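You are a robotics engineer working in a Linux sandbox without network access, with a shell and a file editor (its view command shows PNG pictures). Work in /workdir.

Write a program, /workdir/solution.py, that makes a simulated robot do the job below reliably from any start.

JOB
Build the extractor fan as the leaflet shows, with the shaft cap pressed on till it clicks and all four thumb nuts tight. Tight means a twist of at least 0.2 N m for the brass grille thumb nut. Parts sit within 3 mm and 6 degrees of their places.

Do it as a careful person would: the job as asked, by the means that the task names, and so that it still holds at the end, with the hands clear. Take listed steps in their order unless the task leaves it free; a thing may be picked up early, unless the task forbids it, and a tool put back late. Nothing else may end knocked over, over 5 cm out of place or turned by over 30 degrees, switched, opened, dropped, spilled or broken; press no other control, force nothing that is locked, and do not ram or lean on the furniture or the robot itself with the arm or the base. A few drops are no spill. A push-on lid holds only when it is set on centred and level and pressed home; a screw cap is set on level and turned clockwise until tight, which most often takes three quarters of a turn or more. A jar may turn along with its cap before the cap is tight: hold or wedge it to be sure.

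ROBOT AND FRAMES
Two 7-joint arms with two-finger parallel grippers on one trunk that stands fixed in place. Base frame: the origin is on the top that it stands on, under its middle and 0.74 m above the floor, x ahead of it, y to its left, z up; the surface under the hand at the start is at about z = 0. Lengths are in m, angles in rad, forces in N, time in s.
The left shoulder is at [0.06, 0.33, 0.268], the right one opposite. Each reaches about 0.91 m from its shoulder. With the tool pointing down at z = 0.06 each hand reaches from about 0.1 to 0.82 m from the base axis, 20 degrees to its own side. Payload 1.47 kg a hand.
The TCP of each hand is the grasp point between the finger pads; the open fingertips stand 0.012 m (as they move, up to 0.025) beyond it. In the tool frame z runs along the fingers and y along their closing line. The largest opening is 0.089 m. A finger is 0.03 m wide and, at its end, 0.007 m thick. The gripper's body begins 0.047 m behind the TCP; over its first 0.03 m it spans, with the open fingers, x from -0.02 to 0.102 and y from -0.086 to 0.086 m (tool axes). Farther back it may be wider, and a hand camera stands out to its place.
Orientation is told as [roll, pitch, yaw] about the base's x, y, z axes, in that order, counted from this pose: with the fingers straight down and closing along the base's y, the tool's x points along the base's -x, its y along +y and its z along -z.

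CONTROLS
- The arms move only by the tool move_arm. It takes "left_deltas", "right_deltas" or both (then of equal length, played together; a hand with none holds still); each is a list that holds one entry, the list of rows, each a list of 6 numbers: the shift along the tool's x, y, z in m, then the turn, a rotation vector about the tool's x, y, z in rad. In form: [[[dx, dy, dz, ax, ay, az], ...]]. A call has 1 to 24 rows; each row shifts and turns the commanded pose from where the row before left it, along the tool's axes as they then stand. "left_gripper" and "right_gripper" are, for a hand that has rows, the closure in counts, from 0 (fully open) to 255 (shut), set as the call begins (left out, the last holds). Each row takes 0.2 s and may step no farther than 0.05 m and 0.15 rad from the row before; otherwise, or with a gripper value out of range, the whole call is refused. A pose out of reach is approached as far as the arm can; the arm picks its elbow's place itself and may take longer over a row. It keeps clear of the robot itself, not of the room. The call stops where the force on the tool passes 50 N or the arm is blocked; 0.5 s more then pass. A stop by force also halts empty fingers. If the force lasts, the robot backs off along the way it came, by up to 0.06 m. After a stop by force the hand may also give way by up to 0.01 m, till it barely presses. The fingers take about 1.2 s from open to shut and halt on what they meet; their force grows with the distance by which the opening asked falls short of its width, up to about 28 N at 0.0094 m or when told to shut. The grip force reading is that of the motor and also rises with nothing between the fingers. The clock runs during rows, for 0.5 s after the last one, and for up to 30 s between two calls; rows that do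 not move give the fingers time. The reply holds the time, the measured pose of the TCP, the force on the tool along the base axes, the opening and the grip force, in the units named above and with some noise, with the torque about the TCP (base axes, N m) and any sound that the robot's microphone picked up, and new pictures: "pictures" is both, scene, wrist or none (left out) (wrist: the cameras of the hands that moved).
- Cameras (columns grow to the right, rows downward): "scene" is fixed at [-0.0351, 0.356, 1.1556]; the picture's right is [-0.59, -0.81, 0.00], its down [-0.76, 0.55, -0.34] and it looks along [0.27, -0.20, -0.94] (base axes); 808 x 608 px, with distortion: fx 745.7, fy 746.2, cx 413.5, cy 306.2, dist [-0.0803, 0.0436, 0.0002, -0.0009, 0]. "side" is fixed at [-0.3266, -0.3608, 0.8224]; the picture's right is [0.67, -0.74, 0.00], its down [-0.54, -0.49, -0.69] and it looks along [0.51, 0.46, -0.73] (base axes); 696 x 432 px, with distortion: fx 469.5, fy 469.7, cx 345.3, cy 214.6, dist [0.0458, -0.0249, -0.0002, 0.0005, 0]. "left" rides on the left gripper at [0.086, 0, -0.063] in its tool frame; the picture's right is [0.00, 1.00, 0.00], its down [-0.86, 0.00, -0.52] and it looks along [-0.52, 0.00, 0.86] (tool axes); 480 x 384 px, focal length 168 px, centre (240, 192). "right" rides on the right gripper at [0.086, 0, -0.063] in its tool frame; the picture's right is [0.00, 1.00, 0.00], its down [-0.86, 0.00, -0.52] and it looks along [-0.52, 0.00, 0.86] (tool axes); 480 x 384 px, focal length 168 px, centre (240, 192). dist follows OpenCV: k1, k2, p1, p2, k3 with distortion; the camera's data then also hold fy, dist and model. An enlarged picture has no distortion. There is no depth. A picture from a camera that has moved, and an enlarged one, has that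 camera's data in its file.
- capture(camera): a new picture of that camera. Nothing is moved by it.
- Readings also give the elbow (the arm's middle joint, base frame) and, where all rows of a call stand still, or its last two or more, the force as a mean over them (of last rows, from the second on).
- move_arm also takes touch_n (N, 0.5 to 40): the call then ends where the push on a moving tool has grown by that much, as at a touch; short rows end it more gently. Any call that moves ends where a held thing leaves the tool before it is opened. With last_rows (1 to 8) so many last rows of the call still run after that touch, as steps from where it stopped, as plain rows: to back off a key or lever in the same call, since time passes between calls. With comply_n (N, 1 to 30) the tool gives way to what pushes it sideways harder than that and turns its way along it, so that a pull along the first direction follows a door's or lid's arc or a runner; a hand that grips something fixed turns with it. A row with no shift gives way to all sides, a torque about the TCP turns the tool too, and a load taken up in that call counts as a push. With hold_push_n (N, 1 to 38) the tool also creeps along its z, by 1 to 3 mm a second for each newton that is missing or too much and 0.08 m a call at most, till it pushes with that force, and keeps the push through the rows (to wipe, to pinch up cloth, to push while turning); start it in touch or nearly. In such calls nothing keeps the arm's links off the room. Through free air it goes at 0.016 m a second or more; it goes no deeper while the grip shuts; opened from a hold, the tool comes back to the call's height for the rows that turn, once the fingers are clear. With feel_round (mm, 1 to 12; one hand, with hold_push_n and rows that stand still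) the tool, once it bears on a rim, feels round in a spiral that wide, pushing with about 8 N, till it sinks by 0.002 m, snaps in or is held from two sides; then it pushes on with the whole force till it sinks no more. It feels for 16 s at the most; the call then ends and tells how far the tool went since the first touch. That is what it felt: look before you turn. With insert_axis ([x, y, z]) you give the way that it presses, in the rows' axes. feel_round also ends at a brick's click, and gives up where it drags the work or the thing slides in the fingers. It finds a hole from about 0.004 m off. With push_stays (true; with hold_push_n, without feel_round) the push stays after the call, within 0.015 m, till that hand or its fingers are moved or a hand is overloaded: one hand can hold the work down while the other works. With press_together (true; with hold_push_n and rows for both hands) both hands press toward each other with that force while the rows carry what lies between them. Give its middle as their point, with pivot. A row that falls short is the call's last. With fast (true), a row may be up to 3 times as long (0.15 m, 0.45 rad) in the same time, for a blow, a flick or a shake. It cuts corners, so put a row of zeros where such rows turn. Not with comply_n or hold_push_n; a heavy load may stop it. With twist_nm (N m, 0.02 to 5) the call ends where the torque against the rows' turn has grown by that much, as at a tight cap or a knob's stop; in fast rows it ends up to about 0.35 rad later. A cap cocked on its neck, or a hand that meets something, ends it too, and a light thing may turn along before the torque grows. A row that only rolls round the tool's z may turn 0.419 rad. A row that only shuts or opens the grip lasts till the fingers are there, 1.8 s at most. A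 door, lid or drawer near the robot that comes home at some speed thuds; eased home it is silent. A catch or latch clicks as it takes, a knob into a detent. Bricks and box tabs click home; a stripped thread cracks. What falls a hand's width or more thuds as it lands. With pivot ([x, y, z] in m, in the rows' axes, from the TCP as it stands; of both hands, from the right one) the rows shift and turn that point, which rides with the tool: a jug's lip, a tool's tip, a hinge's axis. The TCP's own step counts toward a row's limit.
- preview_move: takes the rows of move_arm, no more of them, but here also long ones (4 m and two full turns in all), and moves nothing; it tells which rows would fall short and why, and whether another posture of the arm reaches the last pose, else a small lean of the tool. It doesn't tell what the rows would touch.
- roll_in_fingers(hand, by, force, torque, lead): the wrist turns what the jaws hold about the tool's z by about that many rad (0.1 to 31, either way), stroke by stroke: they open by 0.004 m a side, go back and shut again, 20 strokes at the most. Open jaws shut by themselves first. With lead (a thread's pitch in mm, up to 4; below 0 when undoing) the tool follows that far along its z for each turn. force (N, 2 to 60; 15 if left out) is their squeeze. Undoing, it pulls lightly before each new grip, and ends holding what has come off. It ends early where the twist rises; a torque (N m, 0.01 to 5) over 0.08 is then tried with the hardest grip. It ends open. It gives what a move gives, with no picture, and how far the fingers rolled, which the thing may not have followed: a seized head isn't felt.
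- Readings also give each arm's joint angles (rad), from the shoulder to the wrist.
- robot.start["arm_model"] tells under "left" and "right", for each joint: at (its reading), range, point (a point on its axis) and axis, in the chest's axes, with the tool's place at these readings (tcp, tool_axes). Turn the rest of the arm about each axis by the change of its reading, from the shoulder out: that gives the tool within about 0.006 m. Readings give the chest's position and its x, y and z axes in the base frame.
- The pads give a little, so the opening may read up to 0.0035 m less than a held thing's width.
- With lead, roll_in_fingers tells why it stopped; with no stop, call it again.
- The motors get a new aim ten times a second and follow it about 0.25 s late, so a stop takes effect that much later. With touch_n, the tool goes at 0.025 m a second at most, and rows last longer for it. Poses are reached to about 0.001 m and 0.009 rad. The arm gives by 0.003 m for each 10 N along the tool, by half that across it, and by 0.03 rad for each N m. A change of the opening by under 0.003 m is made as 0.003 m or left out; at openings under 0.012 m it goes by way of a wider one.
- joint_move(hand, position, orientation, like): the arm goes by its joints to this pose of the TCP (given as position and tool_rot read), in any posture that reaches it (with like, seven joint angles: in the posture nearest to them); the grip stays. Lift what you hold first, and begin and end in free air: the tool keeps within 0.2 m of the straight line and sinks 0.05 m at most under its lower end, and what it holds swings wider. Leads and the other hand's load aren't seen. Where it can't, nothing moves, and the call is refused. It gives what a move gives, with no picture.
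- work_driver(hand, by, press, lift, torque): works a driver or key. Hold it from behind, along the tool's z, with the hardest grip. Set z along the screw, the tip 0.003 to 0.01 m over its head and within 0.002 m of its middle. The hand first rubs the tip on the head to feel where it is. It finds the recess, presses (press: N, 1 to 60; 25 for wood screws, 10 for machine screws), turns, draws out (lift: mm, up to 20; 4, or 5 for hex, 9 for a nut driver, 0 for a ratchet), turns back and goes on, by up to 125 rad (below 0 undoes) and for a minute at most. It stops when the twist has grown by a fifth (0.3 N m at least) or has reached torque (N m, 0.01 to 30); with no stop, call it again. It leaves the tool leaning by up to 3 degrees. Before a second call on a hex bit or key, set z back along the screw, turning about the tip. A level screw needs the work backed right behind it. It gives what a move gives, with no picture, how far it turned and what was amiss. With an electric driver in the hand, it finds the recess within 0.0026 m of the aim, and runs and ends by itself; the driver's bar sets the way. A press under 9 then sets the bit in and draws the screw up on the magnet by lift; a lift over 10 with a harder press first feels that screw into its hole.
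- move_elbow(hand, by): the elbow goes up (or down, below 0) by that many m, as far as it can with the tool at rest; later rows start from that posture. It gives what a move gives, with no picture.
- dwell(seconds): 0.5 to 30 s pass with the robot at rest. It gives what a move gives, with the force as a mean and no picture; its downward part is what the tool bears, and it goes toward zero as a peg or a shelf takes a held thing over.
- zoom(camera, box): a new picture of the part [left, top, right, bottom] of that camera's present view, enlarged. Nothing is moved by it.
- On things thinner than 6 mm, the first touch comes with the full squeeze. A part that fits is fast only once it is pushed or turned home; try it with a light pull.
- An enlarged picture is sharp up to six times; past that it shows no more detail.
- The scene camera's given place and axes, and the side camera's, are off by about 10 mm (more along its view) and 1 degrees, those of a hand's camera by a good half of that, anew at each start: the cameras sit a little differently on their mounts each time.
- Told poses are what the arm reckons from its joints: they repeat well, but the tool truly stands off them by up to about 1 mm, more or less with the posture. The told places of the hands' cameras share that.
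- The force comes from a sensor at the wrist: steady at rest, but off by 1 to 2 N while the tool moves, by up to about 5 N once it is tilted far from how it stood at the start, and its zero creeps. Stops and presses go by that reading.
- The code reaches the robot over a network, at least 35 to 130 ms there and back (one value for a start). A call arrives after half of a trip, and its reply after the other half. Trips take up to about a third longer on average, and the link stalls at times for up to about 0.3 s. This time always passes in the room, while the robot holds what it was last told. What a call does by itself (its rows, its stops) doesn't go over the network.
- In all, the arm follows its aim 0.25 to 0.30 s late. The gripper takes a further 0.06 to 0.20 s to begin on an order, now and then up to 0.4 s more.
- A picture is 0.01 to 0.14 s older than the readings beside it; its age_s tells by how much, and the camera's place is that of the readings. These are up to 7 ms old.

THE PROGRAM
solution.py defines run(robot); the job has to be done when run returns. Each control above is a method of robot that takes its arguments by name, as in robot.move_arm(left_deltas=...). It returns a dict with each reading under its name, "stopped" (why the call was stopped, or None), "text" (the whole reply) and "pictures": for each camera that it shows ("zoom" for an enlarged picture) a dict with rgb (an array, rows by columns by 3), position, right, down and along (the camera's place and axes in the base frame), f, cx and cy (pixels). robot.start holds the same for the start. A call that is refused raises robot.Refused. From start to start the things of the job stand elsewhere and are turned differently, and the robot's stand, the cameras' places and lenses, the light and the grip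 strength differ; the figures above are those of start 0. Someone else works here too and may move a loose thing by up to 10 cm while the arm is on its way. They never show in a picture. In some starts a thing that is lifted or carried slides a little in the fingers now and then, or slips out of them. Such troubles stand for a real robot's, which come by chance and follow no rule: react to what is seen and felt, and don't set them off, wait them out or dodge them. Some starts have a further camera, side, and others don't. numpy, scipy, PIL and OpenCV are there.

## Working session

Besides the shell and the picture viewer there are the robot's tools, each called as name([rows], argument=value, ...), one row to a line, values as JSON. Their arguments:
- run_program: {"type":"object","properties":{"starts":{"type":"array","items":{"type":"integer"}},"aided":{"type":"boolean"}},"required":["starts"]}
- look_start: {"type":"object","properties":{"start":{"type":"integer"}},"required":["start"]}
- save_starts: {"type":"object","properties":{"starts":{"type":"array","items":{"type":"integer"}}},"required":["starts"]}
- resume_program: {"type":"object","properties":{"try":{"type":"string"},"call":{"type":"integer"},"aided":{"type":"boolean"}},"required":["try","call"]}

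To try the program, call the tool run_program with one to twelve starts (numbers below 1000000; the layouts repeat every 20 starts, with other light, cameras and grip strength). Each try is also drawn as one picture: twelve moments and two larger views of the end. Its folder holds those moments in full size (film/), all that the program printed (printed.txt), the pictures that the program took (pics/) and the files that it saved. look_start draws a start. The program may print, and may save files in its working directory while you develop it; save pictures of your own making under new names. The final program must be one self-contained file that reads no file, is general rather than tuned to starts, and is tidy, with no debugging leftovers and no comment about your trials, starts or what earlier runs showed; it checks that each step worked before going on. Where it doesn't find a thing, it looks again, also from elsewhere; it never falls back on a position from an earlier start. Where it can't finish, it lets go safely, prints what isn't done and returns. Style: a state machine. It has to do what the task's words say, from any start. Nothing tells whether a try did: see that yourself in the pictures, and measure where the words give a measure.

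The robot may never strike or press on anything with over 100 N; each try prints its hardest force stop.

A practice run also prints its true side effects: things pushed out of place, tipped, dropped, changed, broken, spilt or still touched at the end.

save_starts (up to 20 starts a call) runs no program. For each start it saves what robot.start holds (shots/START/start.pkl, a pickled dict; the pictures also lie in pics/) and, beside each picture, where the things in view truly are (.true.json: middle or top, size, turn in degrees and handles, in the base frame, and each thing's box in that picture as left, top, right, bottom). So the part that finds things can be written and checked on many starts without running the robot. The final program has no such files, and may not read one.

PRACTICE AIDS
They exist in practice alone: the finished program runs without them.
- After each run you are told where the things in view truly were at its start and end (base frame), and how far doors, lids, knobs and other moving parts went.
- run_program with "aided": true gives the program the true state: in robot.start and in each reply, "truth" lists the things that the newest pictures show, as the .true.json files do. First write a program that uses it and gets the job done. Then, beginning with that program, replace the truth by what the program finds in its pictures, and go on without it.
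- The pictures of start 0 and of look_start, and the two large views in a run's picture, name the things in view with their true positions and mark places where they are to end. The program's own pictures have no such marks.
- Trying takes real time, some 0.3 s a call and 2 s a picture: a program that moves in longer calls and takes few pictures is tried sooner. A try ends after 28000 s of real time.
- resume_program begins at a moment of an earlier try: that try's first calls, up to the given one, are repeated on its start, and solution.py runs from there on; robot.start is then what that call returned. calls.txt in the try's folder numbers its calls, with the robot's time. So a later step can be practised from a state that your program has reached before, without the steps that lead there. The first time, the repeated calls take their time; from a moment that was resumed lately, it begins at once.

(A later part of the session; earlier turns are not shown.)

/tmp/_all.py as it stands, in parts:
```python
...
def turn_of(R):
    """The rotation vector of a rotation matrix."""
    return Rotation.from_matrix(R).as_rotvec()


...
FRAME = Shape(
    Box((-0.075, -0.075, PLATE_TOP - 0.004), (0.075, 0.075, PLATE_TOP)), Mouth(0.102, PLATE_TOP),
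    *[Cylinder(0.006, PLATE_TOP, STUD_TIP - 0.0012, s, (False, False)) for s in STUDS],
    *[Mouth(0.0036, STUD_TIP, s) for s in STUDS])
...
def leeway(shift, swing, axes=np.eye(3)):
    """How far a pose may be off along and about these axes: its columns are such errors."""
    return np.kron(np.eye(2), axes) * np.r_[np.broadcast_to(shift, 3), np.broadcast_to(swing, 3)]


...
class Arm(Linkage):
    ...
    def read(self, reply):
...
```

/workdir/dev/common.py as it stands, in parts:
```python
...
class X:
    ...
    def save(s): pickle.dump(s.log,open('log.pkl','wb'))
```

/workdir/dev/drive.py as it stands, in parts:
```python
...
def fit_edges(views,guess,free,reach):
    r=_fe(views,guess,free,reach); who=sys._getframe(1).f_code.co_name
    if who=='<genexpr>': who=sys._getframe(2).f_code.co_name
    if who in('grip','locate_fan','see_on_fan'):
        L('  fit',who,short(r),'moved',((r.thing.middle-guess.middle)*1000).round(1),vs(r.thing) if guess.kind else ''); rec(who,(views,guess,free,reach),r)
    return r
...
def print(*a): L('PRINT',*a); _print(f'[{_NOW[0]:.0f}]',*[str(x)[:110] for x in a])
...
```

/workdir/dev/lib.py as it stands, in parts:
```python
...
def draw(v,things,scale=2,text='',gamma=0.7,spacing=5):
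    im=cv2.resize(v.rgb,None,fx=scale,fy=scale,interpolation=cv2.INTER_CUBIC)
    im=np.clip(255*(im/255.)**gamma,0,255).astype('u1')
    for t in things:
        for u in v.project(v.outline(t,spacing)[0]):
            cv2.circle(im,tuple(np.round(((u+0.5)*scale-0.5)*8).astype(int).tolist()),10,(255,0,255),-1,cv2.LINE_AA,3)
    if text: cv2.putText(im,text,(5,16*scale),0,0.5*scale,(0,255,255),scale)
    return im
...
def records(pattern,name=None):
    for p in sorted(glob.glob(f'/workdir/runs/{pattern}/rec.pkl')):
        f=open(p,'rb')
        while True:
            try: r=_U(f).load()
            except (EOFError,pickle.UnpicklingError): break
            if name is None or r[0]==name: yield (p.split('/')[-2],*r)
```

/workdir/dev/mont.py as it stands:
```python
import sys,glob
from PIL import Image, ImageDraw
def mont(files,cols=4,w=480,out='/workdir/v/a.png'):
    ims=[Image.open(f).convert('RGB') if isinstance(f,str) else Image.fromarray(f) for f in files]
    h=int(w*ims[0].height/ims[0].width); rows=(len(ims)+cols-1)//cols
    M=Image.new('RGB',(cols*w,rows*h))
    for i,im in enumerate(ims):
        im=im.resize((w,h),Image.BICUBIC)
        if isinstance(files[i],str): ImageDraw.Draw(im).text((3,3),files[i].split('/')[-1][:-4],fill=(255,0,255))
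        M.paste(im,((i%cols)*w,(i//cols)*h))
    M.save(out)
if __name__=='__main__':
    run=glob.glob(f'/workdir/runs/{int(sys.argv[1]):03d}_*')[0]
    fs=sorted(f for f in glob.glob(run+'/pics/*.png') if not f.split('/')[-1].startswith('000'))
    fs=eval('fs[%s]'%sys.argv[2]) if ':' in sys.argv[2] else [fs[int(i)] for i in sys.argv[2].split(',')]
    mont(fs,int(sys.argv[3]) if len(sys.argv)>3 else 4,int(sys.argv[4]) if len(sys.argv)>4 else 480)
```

```bash
cd /workdir; awk '/== find flap/{f=1} f' runs/019_start42/log.txt | cut -c1-200 | head -70
```

```text
  146 == find flap t=115.7 call=115
  148     #116 120.3 mo l [0.2247, 0.0581, 0.2587] [0.004, 0.0, 1.047] F [-0.2, 0.1, -0.2] T 0.0 w 0.0238 q  head pan, tilt: [0.127, 1.075]
  149     #117 122.1 jo l [0.4541, 0.2206, 0.2599] [0.0, 0.003, 1.541] F [-0.3, 0.1, -0.3] T 0.0 w 0.0238 q [0.3, -0.2, -0.0, 2.2, 0.0, 1.2, -1.3] head pan, tilt: [0.127, 1.075]
  150     #118 123.3 jo l [0.4541, 0.2206, 0.1398] [0.0, 0.002, 1.54] F [0.1, 0.1, -0.5] T 0.0 w 0.0238 q [0.3, -0.1, -0.0, 2.4, 0.0, 0.8, -1.3] head pan, tilt: [0.127, 1.075]
  150   pick left flap[0.4537 0.2207 0.009 ] t0.00 y3.11 pitch 0.0 pinch [ 0.   0.  16.9] True
  150 == approach flap t=123.3 call=118
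  154   refit left flap[0.4537 0.2207 0.009 ] t0.00 y3.11 -> flap[0.4555 0.2203 0.009 ] t0.00 y3.13
  154   pick left flap[0.4555 0.2203 0.009 ] t0.00 y3.13 pitch 0.0 pinch [ 0.   0.  16.9] True
  154 == grip flap t=123.3 call=124
  154     #125 125.5 mo l [0.4553, 0.2197, 0.1403] [0.0, 0.002, 1.566] F [-0.1, 0.2, 0.1] T 0.0 w 0.0238 q  head pan, tilt: [0.127, 1.075]
  158     #126 129.0 mo l [0.4553, 0.2212, 0.0645] [0.004, -0.003, 1.562] F [-0.3, 0.3, -0.2] T 0.0 w 0.0238 q  head pan, tilt: [0.127, 1.075]
  158   fit grip flap[0.4558 0.2204 0.009 ] t0.00 y3.14 s0.31 moved [ 0.2  0.1 -0. ] err[15.7 73.4 -0.9] tilt 0/0
  159     #128 130.1 mo l [0.4548, 0.22, 0.1402] [-0.005, -0.002, 1.562] F [0.1, 0.4, -0.5] T -0.01 w 0.0238 q  head pan, tilt: [0.127, 1.075]
  159 == approach flap t=130.1 call=128
  160   recognise flap [0.4413 0.1486 0.0045] flap[0.4397 0.1467 0.0099] t0.01 y3.12 s0.92 err[-0.2 -0.3  0. ] tilt 0/0
  162 == find flap t=130.1 call=134
  164     #135 133.6 jo l [0.4405, 0.147, 0.1413] [0.0, -0.005, 1.55] F [-0.3, 0.1, -0.3] T 0.0 w 0.0238 q [0.3, -0.0, 0.1, 2.3, -0.0, 0.8, -1.1] head pan, tilt: [0.127, 1.075]
  164   pick left flap[0.4397 0.1467 0.0099] t0.01 y3.12 pitch 0.0 pinch [-0.  -0.  16.9] True
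  164 == approach flap t=133.6 call=135
  166   recognise sleeve [0.5346 0.0133 0.0045] sleeve[0.5276 0.0062 0.0174] t1.54 y-0.00 s0.84 err[217.5 212.1 -26.4] tilt 88/0
  167   refit left flap[0.4397 0.1467 0.0099] t0.01 y3.12 -> flap[0.4407 0.1467 0.0101] t0.00 y3.12
  168   pick left flap[0.4407 0.1467 0.0101] t0.00 y3.12 pitch 0.0 pinch [-0.  -0.  16.9] True
  168 == grip flap t=133.6 call=141
  169     #142 136.7 mo l [0.4409, 0.1459, 0.1404] [0.007, 0.005, 1.55] F [-0.3, 0.3, -0.3] T 0.0 w 0.0238 q  head pan, tilt: [0.127, 1.075]
  171     #143 140.2 mo l [0.4401, 0.1475, 0.0657] [0.0, 0.004, 1.55] F [-0.1, 0.4, -0.4] T 0.01 w 0.0238 q  head pan, tilt: [0.127, 1.075]
  172   fit grip flap[0.4405 0.1468 0.0099] t0.01 y3.12 s0.84 moved [-0.1  0.1 -0.2] err[ 0.6 -0.2 -0. ] tilt 0/0
  173     #145 141.8 mo l [0.4412, 0.1466, 0.0416] [0.002, -0.007, 1.548] F [-0.5, 0.3, 0.1] T -0.01 w 0.0238 q  head pan, tilt: [0.127, 1.075]
  173   touch left P[0.4407 0.1468 0.0408] -> 0.0010
  175     #146 143.4 mo l [0.4412, 0.1467, 0.0415] [0.01, -0.005, 1.548] F [0.1, 0.3, 0.0] T 0.01 w 0.0119 q  head pan, tilt: [0.127, 1.075]
  178     #147 145.1 mo l [0.4402, 0.1477, 0.2129] [0.007, -0.003, 1.548] F [-0.1, 0.4, -0.4] T 0.0 w 0.0119 q  head pan, tilt: [0.127, 1.075]
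  179   fit_held v flap[0.44   0.1479 0.1812] t0.01 y3.12 P[0.4402 0.1477 0.2129] -> flap[0.4402 0.1473 0.1812] t0.01 y3.11 s0.79
  179   in hand True [ 0.6 -0.3  0.1] [1.2 0.1 0.5] err[ 0.1 -0.7  0.3] tilt 1/1
  179 == fit flap t=145.1 call=148
  181     #149 146.5 jo l [0.3287, 0.1102, 0.2128] [0.023, 0.002, 1.581] F [-0.2, 0.6, -0.5] T 0.0 w 0.0119 q [0.7, -0.4, 0.0, 2.5, 0.0, 1.1, -0.9] head pan, tilt: [0.127, 1.075]
  181   fit_held v flap[0.3283 0.1097 0.1811] t0.00 y-3.14 P[0.3287 0.1102 0.2128] -> flap[0.3284 0.1099 0.1811] t0.01 y-3.13 s0.82
  181   in hand True [-0.2 -0.2  0. ] [ 0.1  0.1 -0.5] err[ 0.4 -0.1  0.2] tilt 0/0
  181   fit locate_fan thing[0.3288 0.0605 0.009 ] t0.00 y-0.00 s0.38 moved [-0.6  1.  -0. ] 
  182     #152 147.7 mo l [0.3302, 0.0594, 0.2122] [0.023, -0.007, 1.581] F [-0.1, 0.2, -0.2] T 0.0 w 0.0119 q  head pan, tilt: [0.127, 1.075]
  184     #153 149.0 mo l [0.3303, 0.0594, 0.0918] [0.019, -0.003, 1.574] F [-0.5, 0.5, -0.7] T -0.01 w 0.0119 q  head pan, tilt: [0.127, 1.075]
  184   fit_held v flap[0.3302 0.0593 0.0601] t0.00 y-3.14 P[0.3303 0.0594 0.0918] -> flap[0.3301 0.059  0.0597] t0.00 y3.13 s0.83
  184   in hand True [0.2 0.1 0.3] [-0.  -0.2  0.8] err[ 0.1 -1.  -0.2] tilt 0/0
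  184   fit locate_fan thing[0.3289 0.0604 0.0087] t0.00 y-0.00 s0.36 moved [-0.6  0.9 -0.3] 
  185     #155 149.9 mo l [0.3293, 0.0601, 0.0854] [0.026, -0.002, 1.592] F [-0.2, 0.5, -0.1] T 0.01 w 0.0119 q  head pan, tilt: [0.127, 1.075]
  188     #156 151.2 mo l [0.3296, 0.0599, 0.0789] [0.028, -0.004, 1.59] F [-0.1, 0.5, -0.7] T 0.01 w 0.0119 q  head pan, tilt: [0.127, 1.075] stopped in row 4 (left hand): the force on the tool chang
  188   touch left P[0.3293 0.0601 0.0691] -> 0.0099
  190     #157 152.4 mo l [0.3298, 0.0599, 0.0789] [0.026, -0.002, 1.59] F [-0.1, 0.5, -0.5] T 0.0 w 0.0119 q  head pan, tilt: [0.127, 1.075]
  192     #158 153.6 mo l [0.3304, 0.0591, 0.0787] [0.024, 0.004, 1.592] F [-1.3, 1.3, 4.0] T -0.03 w 0.0119 q  head pan, tilt: [0.127, 1.075]
  196     #159 154.7 mo l [0.3306, 0.0588, 0.0787] [0.022, 0.005, 1.592] F [-0.6, 2.0, 6.0] T 0.01 w 0.0119 q  head pan, tilt: [0.127, 1.075]
  199     #160 155.9 mo l [0.3308, 0.0586, 0.0786] [0.021, 0.007, 1.592] F [-1.1, 1.6, 7.4] T -0.01 w 0.0119 q  head pan, tilt: [0.127, 1.075]
  202     #161 157.0 mo l [0.331, 0.0586, 0.0788] [0.021, 0.007, 1.592] F [-1.0, 1.4, 7.2] T 0.0 w 0.0119 q  head pan, tilt: [0.127, 1.075]
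  205     #162 158.2 mo l [0.3311, 0.0586, 0.0788] [0.023, 0.009, 1.59] F [-1.9, 1.1, 9.4] T 0.0 w 0.0119 q  head pan, tilt: [0.127, 1.075]
  207     #163 159.3 mo l [0.3312, 0.0585, 0.0792] [0.026, 0.0, 1.59] F [0.0, 0.3, 0.1] T 0.0 w 0.0119 q  head pan, tilt: [0.127, 1.075]
  207   push left 0.0709 10 -> 0.0788
  208   fit_held v flap[0.3308 0.058  0.0471] t0.00 y-3.14 P[0.3312 0.0585 0.0792] -> flap[0.3303 0.0584 0.0475] t0.02 y-3.12 s0.85
  208   in hand True [-0.4  0.5 -0.3] [-1.  -0.1 -0.7] err[ 0.5 -0.6  0.6] tilt 1/1
  208 PRINT FIT: the flap did not go on
  209     #165 160.2 mo l [0.3312, 0.0585, 0.0945] [0.026, -0.002, 1.592] F [-0.3, 0.0, 0.2] T 0.0 w 0.0119 q  head pan, tilt: [0.127, 1.075]
  210     #166 160.9 mo l [0.3291, 0.0597, 0.0919] [0.005, 0.003, 1.576] F [0.0, 0.6, -0.5] T 0.0 w 0.0119 q  head pan, tilt: [0.127, 1.075]
  210   fit_held v flap[0.3288 0.0595 0.0602] t0.00 y-3.14 P[0.3291 0.0597 0.0919] -> flap[0.329  0.0593 0.0602] t0.00 y3.13 s0.83
  210   in hand True [ 0.3 -0.2  0. ] [-0.1 -0.1  0.8] err[ 0.  -0.7  0.3] tilt 0/0
  210   fit locate_fan thing[0.329  0.0595 0.009 ] t0.00 y-0.00 s0.34 moved [-0.5 -0.   0. ] 
  211     #168 161.9 mo l [0.3298, 0.0594, 0.0842] [0.005, 0.003, 1.592] F [-0.2, 0.1, -0.3] T 0.0 w 0.0119 q  head pan, tilt: [0.127, 1.075]
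  213     #169 163.1 mo l [0.3297, 0.0601, 0.0792] [0.005, 0.003, 1.592] F [-0.1, 0.2, 0.6] T 0.0 w 0.0119 q  head pan, tilt: [0.127, 1.075] stopped in row 3 (left hand): the force on the tool changed
  213   touch left P[0.3298 0.0594 0.0687] -> 0.0105
  216     #170 164.2 mo l [0.3297, 0.0601, 0.0792] [0.005, 0.003, 1.592] F [-0.3, 0.3, -0.2] T 0.0 w 0.0119 q  head pan, tilt: [0.127, 1.075]
  219     #171 165.4 mo l [0.3305, 0.0594, 0.0788] [0.005, 0.005, 1.592] F [0.7, -0.5, 2.5] T 0.01 w 0.0119 q  head pan, tilt: [0.127, 1.075]
  221     #172 166.5 mo l [0.3305, 0.0595, 0.0788] [0.005, 0.005, 1.592] F [0.1, 0.1, 5.4] T 0.0 w 0.0119 q  head pan, tilt: [0.127, 1.075]
  224     #173 167.7 mo l [0.3305, 0.0595, 0.0788] [0.005, 0.005, 1.592] F [-0.7, 1.2, 7.9] T -0.01 w 0.0119 q  head pan, tilt: [0.127, 1.075]
  227     #174 168.8 mo l [0.3306, 0.0594, 0.0787] [0.005, 0.007, 1.592] F [-1.5, 2.0, 10.2] T -0.01 w 0.0119 q  head pan, tilt: [0.127, 1.075]
  230     #175 170.0 mo l [0.3306, 0.0594, 0.0788] [0.005, 0.004, 1.591] F [-0.1, 0.1, 0.1] T 0.0 w 0.0119 q  head pan, tilt: [0.127, 1.075]
```

```bash
cd /workdir && grep "==\|PRINT" runs/019_start43/log.txt | awk '{printf "%s ", $0; if (NR%3==0) print ""}' | sed 's/  */ /g; s/== //g; s/call=/#/g' | cut -c1-220
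```

```text
 0 set_up None t=0 #0 173 next_part None t=136.7 #139 173 find flap t=136.7 #139 
 176 approach flap t=143.8 #141 180 grip flap t=143.8 #145 185 approach flap t=151.5 #149 
 189 find flap t=151.5 #153 190 approach flap t=154.9 #154 193 grip flap t=154.9 #157 
 203 fit flap t=165.8 #164 221 check flap t=181.6 #177 222 next_part flap t=181.6 #179 
 222 find grommet t=181.6 #179 225 approach grommet t=185.8 #181 230 grip grommet t=185.8 #188 
 241 fit grommet t=199.5 #195 254 check grommet t=211.2 #206 255 next_part grommet t=211.2 #208 
 255 find grommet t=211.2 #208 261 approach grommet t=218.7 #209 262 grip grommet t=218.7 #211 
 270 fit grommet t=228.5 #218 293 check grommet t=245.3 #229 294 next_part grommet t=245.3 #231 
 294 find grommet t=245.3 #231 300 approach grommet t=253.5 #233 305 grip grommet t=253.5 #238 
 313 PRINT GRIP: the grommet does not show between the fingers 313 recover grommet t=265.4 #245 316 set_down grommet t=267.6 #247 
 321 find grommet t=275.6 #252 322 approach grommet t=276.9 #253 324 find grommet t=276.9 #255 
 374 approach grommet t=310.9 #271 375 grip grommet t=310.9 #273 384 fit grommet t=320.9 #280 
 399 check grommet t=333.5 #291 400 next_part grommet t=333.5 #293 400 find grommet t=333.5 #293 
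 402 approach grommet t=336.5 #294 411 grip grommet t=336.5 #301 422 PRINT GRIP: the grommet does not show between the fingers 
 422 recover grommet t=351.8 #308 424 set_down grommet t=354.1 #310 430 find grommet t=362.1 #315 
 431 approach grommet t=363.4 #316 433 find grommet t=363.4 #318 481 approach grommet t=395.9 #333 
 488 grip grommet t=395.9 #339 497 fit grommet t=409.4 #346 517 check grommet t=422.8 #358 
 517 next_part grommet t=422.8 #360 517 find motor t=422.8 #360 523 approach motor t=430.9 #362 
 528 grip motor t=430.9 #367 540 fit motor t=444.5 #374 558 check motor t=458.4 #386 
 559 next_part motor t=458.4 #388 559 find impeller t=458.4 #388 561 approach impeller t=462.4 #390 
 564 grip impeller t=462.4 #394 575 fit impeller t=473.1 #401 685 check impeller t=503.6 #425 
 686 press impeller t=503.6 #427 853 check impeller t=539.2 #455 855 next_part impeller t=539.2 #457 
 855 find cap t=539.2 #457 858 approach cap t=543.8 #459 860 grip cap t=543.8 #462 
 869 fit cap t=554.9 #469 937 check cap t=575.3 #488 938 press cap t=575.3 #490 
 986 check cap t=592.0 #503 987 next_part cap t=592.0 #505 987 find sleeve t=592.0 #505 
 990 approach sleeve t=596.4 #507 991 grip sleeve t=596.4 #509 1003 fit sleeve t=606.8 #516 
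 1061 check sleeve t=629.8 #534 1062 next_part sleeve t=629.8 #536 1062 find sleeve t=629.8 #536 
 1064 approach sleeve t=631.9 #537 1066 grip sleeve t=631.9 #540 1078 fit sleeve t=642.4 #547 
 1106 check sleeve t=657.1 #558 1107 next_part sleeve t=657.1 #560 1107 find sleeve t=657.1 #560 
 1109 approach sleeve t=659.7 #561 1110 grip sleeve t=659.7 #563 1120 fit sleeve t=670.5 #570 
 1146 check sleeve t=683.8 #581 1147 next_part sleeve t=683.8 #583 1147 find sleeve t=683.8 #583 
 1149 approach sleeve t=686.0 #584 1150 grip sleeve t=686.0 #586 1160 fit sleeve t=696.0 #593 
 1184 check sleeve t=710.5 #604 1185 next_part sleeve t=710.5 #606 1185 find grille t=710.5 #606 
 1187 approach grille t=713.8 #608 1188 grip grille t=713.8 #610 1200 fit grille t=723.7 #617 
 1216 check grille t=734.1 #628 1216 next_part grille t=734.1 #630 1216 find nut t=734.1 #630 
 1220 approach nut t=738.6 #632 1221 grip nut t=738.6 #634 1233 fit nut t=748.7 #641 
 1251 check nut t=758.7 #651 1251 screw nut t=758.7 #653 3304 PRINT SCREW: the nut does not get tight 
 3304 recover nut t=1214.2 #953 3305 check nut t=1215.4 #954 3306 screw nut t=1215.4 #956 
 3957 check nut t=1374.2 #1074 3958 next_part nut t=1374.2 #1076 3958 find nut t=1374.2 #1076 
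 3961 PRINT FIND: it found no way there; nothing moved 3961 recover nut t=1377.1 #1078 3962 find nut t=1378.9 #1079 
 3968 approach nut t=1388.0 #1081 3970 grip nut t=1388.0 #1083 3981 fit nut t=1399.0 #1090 
 3997 check nut t=1412.0 #1101 3997 screw nut t=1412.0 #1103 6451 PRINT SCREW: the nut does not get tight 
 6451 recover nut t=1899.5 #1426 6452 check nut t=1900.7 #1427 6453 screw nut t=1900.7 #1429 
 6540 check nut t=1922.9 #1444 6541 next_part nut t=1922.9 #1446 6541 find nut t=1922.9 #1446 
 6557 PRINT FIND: it found no way there; nothing moved 6557 recover nut t=1935.3 #1449 6558 find nut t=1936.5 #1450 
 6563 PRINT FIND: it found no way there; nothing moved 6563 recover nut t=1940.3 #1452 6564 find nut t=1941.5 #1453 
 6570 PRINT FIND: it found no way there; nothing moved 6570 recover nut t=1945.3 #1455 6571 find nut t=1946.6 #1456 
 6577 PRINT FIND: it found no way there; nothing moved 6577 recover nut t=1950.3 #1458 6578 find nut t=1951.6 #1459 
 6584 PRINT FIND: it found no way there; nothing moved 6584 recover nut t=1955.4 #1461 6585 find nut t=1956.7 #1462 
 6590 PRINT FIND: it found no way there; nothing moved 6590 recover nut t=1960.5 #1464 6591 find nut t=1961.9 #1465 
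 6597 PRINT FIND: it found no way there; nothing moved 6597 recover nut t=1965.7 #1467 6598 find nut t=1967.0 #1468 
 6604 PRINT FIND: it found no way there; nothing moved 6604 withdraw nut t=1971.1 #1470 6606 PRINT Not fitted: nut x2 
```

```bash
cd /workdir && cat > /tmp/t.py <<'EOF'
exec(open('/workdir/dev/lib.py').read())
ims=[]
for pat in ('019_start42','019_start43'):
  n=0
  for run,_,a,r in records(pat,'locate_fan'):
    views,guess,free,reach=a
    if guess.shape is not FRAME: continue
    n+=1
    if n==2:
        print(r.score,r.thing.pose.p)
        for v in views: ims.append(draw(v,[r.thing],1))
        break
Image.fromarray(np.vstack([np.hstack([cv2.resize(i,(600,480)) for i in ims[k:k+2]]) for k in (0,2)])).save('/workdir/v/a.png')
EOF
OMP_NUM_THREADS=1 python3 /tmp/t.py; grep "fit locate_fan" runs/019_start43/log.txt | awk '{print $4,$5,$6,$7,$8,$9,$10}' | grep -o "s0\.[0-9]*" | tr '\n' ' '
```

```text
0.3603164318539875 [0.3289 0.0604 0.0087]
0.9032232141816143 [ 0.3306 -0.0395  0.0089]
s0.93 s0.90 s0.92 s0.90 s0.84 s0.87 s0.92 s0.88 s0.87 s0.90 s0.79 s0.90 s0.82 s0.81 s0.84 s0.90 s0.89 s0.92 s0.91 s0.82 s0.90 s0.83 s0.91 s0.79 s0.93 s0.94 s0.91 s0.85 s0.90 s0.85 s0.90 s0.85 s0.93 s0.91 s0.85 s0.90 s0.88 s0.90 s0.93 s0.90 s0.87 s0.92 s0.90 s0.83 s0.94 s0.94 s0.96 s0.95 s0.89 s0.84 s0.91 s0.87 s0.91 s0.85 s0.89 s0.89 
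```

View /workdir/v/a.png

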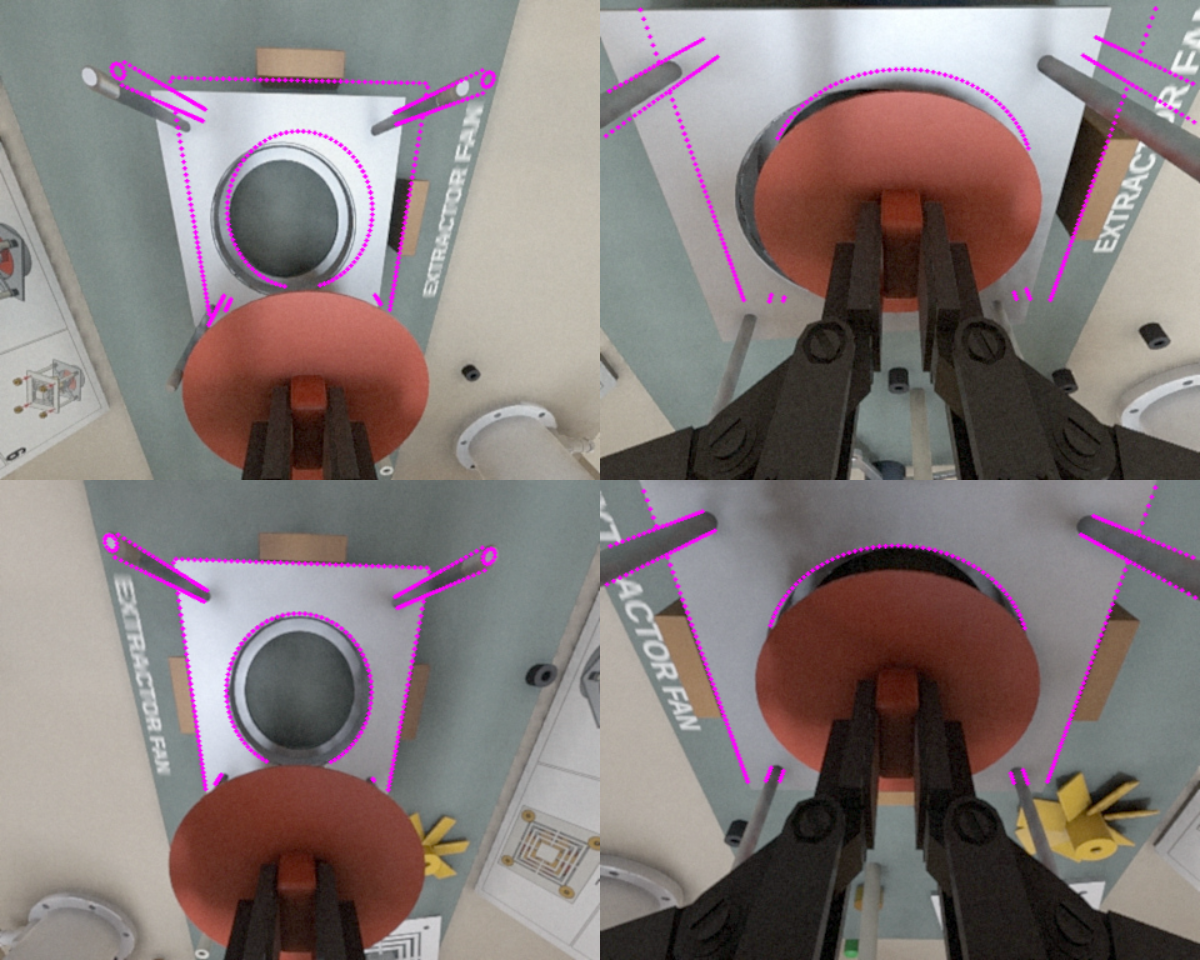

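```bash
cd /workdir && ls runs/019_start42/pics | grep png | sed -n '1,400p' | awk 'NR%8==0' | head -30 | tr '\n' ' '; ls runs/019_start42/film; cat > /tmp/t.py <<'EOF'
exec(open('/workdir/dev/lib.py').read())
st=next(records('019_start42','state'))
print(st[2].p,st[2].yaw)
n=0
for run,_,a,r in records('019_start42','locate_fan'):
    views,guess,free,reach=a
    n+=1
    if n in (1,2,6,12,20,40,60):
        f=fit_edges(views[:1],guess,leeway(0.015,(0.05,0.05,0.1)),0.012)
        print(n,f.score,f.thing.pose.p,turn_of(f.thing.pose.R))
EOF
OMP_NUM_THREADS=1 python3 /tmp/t.py
```

```text
009_zoom.png 029_zoom.png 042_zoom.png 050_zoom.png 065_zoom.png 075_zoom.png 084_zoom.png 094_zoom.png 102_zoom.png 103_zoom.png 1062_zoom.png 1097_zoom.png 110_zoom.png 113_zoom.png 1165_zoom.png 1179_zoom.png 120_zoom.png 1233_zoom.png 124_zoom.png 129_zoom.png 141_zoom.png 153_zoom.png 169_zoom.png 214_zoom.png 234_zoom.png 274_zoom.png 302_zoom.png 340_zoom.png 369_zoom.png 398_zoom.png 00_0s.png
01_37s.png
02_97s.png
03_137s.png
04_191s.png
05_294s.png
06_405s.png
07_618s.png
08_723s.png
09_846s.png
10_1040s.png
11_1209s.png
[0.3294 0.0595 0.009 ] 0.005101081643416604
1 0.6202092467640771 [ 0.3378  0.0661 -0.0009] [ 0.045  -0.0574 -0.0031]
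2 0.6202092467640771 [ 0.3378  0.0661 -0.0009] [ 0.045  -0.0574 -0.0031]
6 0.5917486422341658 [ 0.3378  0.0657 -0.0013] [ 0.0462 -0.0549 -0.0053]
12 0.6185057162125797 [ 0.3382  0.0658 -0.0001] [ 0.0473 -0.0587 -0.0034]
20 0.5956198508556816 [ 0.3379  0.0649 -0.0009] [ 0.045  -0.0529 -0.0047]
40 0.5981792688884343 [ 0.3382  0.0639 -0.0013] [ 0.0443 -0.0572 -0.0015]
60 0.5824840366007399 [ 0.3382  0.0632 -0.0014] [ 0.0444 -0.055   0.0003]
```

View /workdir/runs/019_start42/film.png

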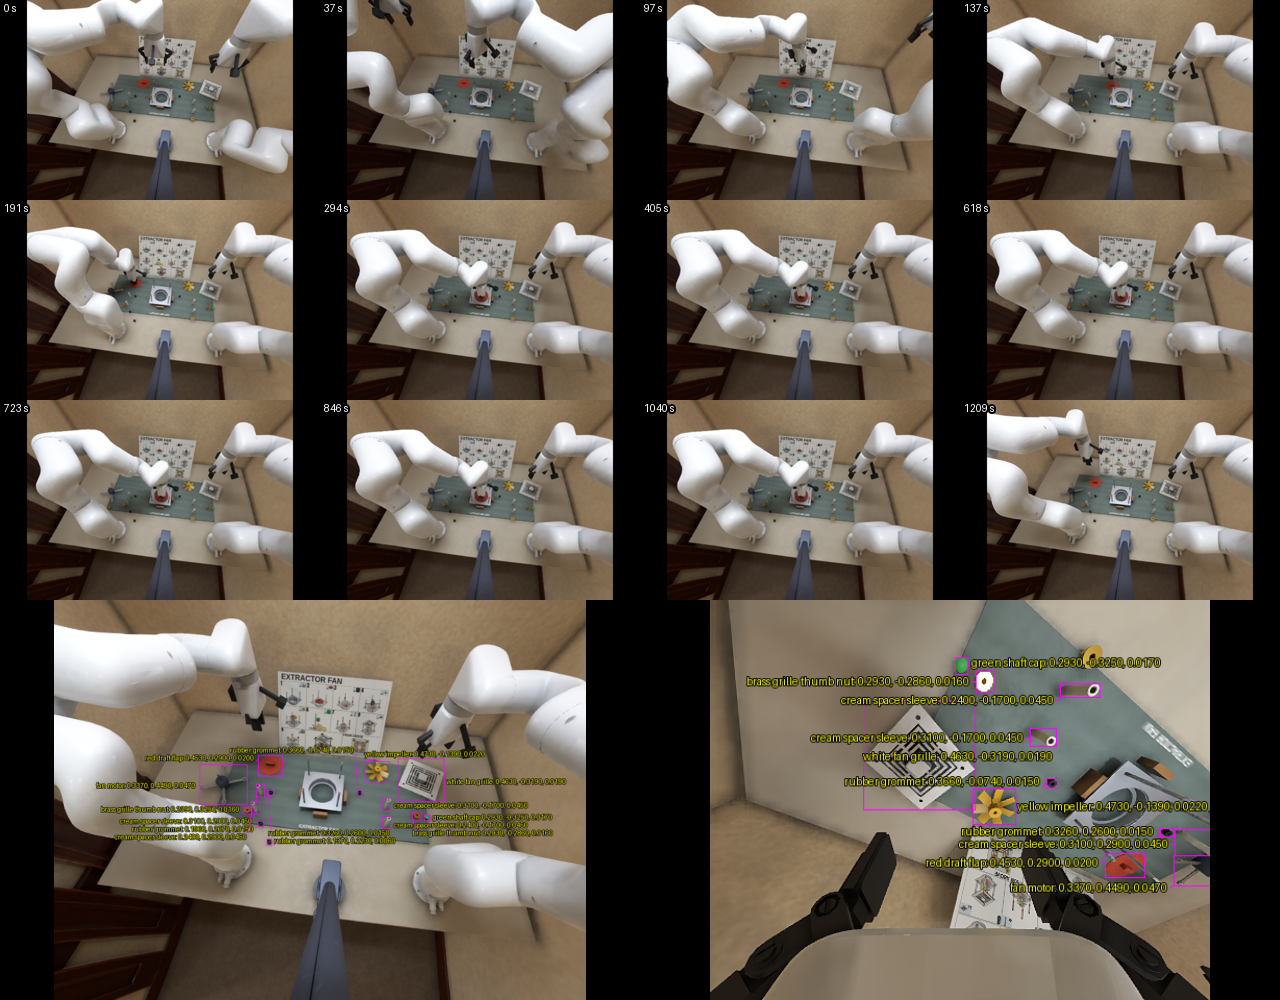

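```bash
cd /workdir && python3 - <<'EOF'
import cv2,numpy as np,glob
fs=[f'runs/019_start42/pics/{n}_zoom.png' for n in (119,129,136,144,148,150)]
ims=[cv2.putText(cv2.resize(cv2.imread(f),(440,352)),f[-12:],(5,20),0,0.6,(0,255,255),2) for f in fs]
cv2.imwrite('v/a.png',np.vstack([np.hstack(ims[:3]),np.hstack(ims[3:])]))
EOF
```

```text
[ WARN:0@0.029] global loadsave.cpp:275 findDecoder imread_('runs/019_start42/pics/136_zoom.png'): can't open/read file: check file path/integrity
Traceback (most recent call last):
  File "<stdin>", line 3, in <module>
cv2.error: OpenCV(4.12.0) /io/opencv/modules/imgproc/src/resize.cpp:4208: error: (-215:Assertion failed) !ssize.empty() in function 'resize'
```

View /workdir/v/a.png

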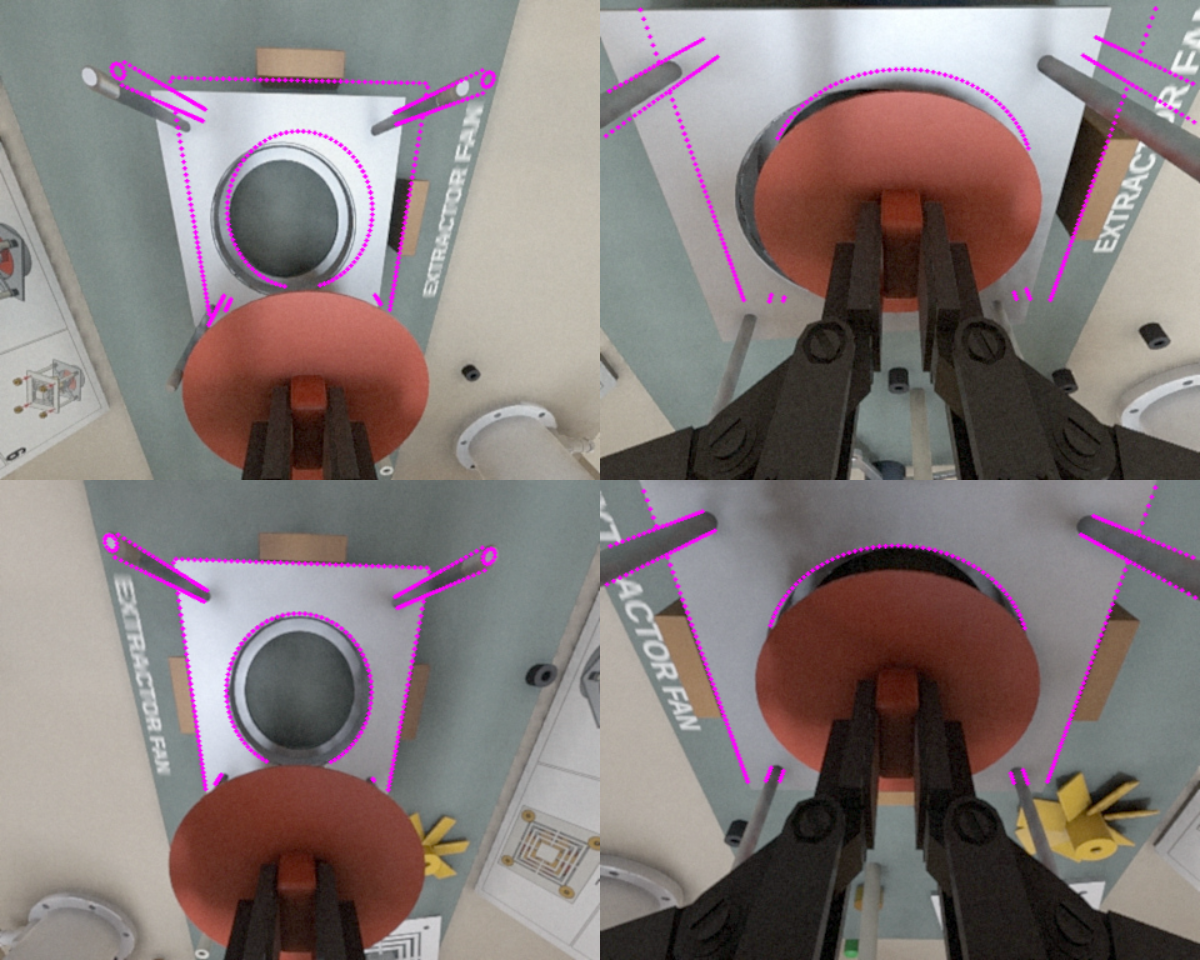

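```bash
cd /workdir && ls runs/019_start42/pics | grep png | sed 's/_zoom.png//' | sort -n | awk '$1>110 && $1<160' | tr '\n' ' '; sed -n '117,150p' runs/019_start42/calls.txt | awk '{printf "%s:%s ",$1,substr($4,1,2)}'; python3 - <<'EOF'
import cv2,numpy as np,glob,re
ns=sorted(int(re.findall(r'(\d+)_zoom',f)[0]) for f in glob.glob('runs/019_start42/pics/*_zoom.png'))
fs=[f'runs/019_start42/pics/{min(ns,key=lambda k:abs(k-n)):03d}_zoom.png' for n in (119,129,137,144,148,150)]
ims=[cv2.putText(cv2.resize(cv2.imread(f),(440,352)),f[-12:],(5,20),0,0.6,(0,255,255),2) for f in fs]
cv2.imwrite('v/a.png',np.vstack([np.hstack(ims[:3]),np.hstack(ims[3:])]))
EOF
```

```text
112 113 114 115 118 119 120 121 122 123 124 125 128 129 130 131 132 137 138 139 140 141 142 146 148 149 150 151 152 153 155 156 157 158 159 117:jo 118:jo 119:zo 120:zo 121:zo 122:zo 123:zo 124:zo 125:mo 126:mo 127:zo 128:mo 129:zo 130:zo 131:zo 132:zo 133:zo 134:zo 135:jo 136:zo 137:zo 138:zo 139:zo 140:zo 141:zo 142:mo 143:mo 144:zo 145:mo 146:mo 147:mo 148:zo 149:jo 150:zo 
```

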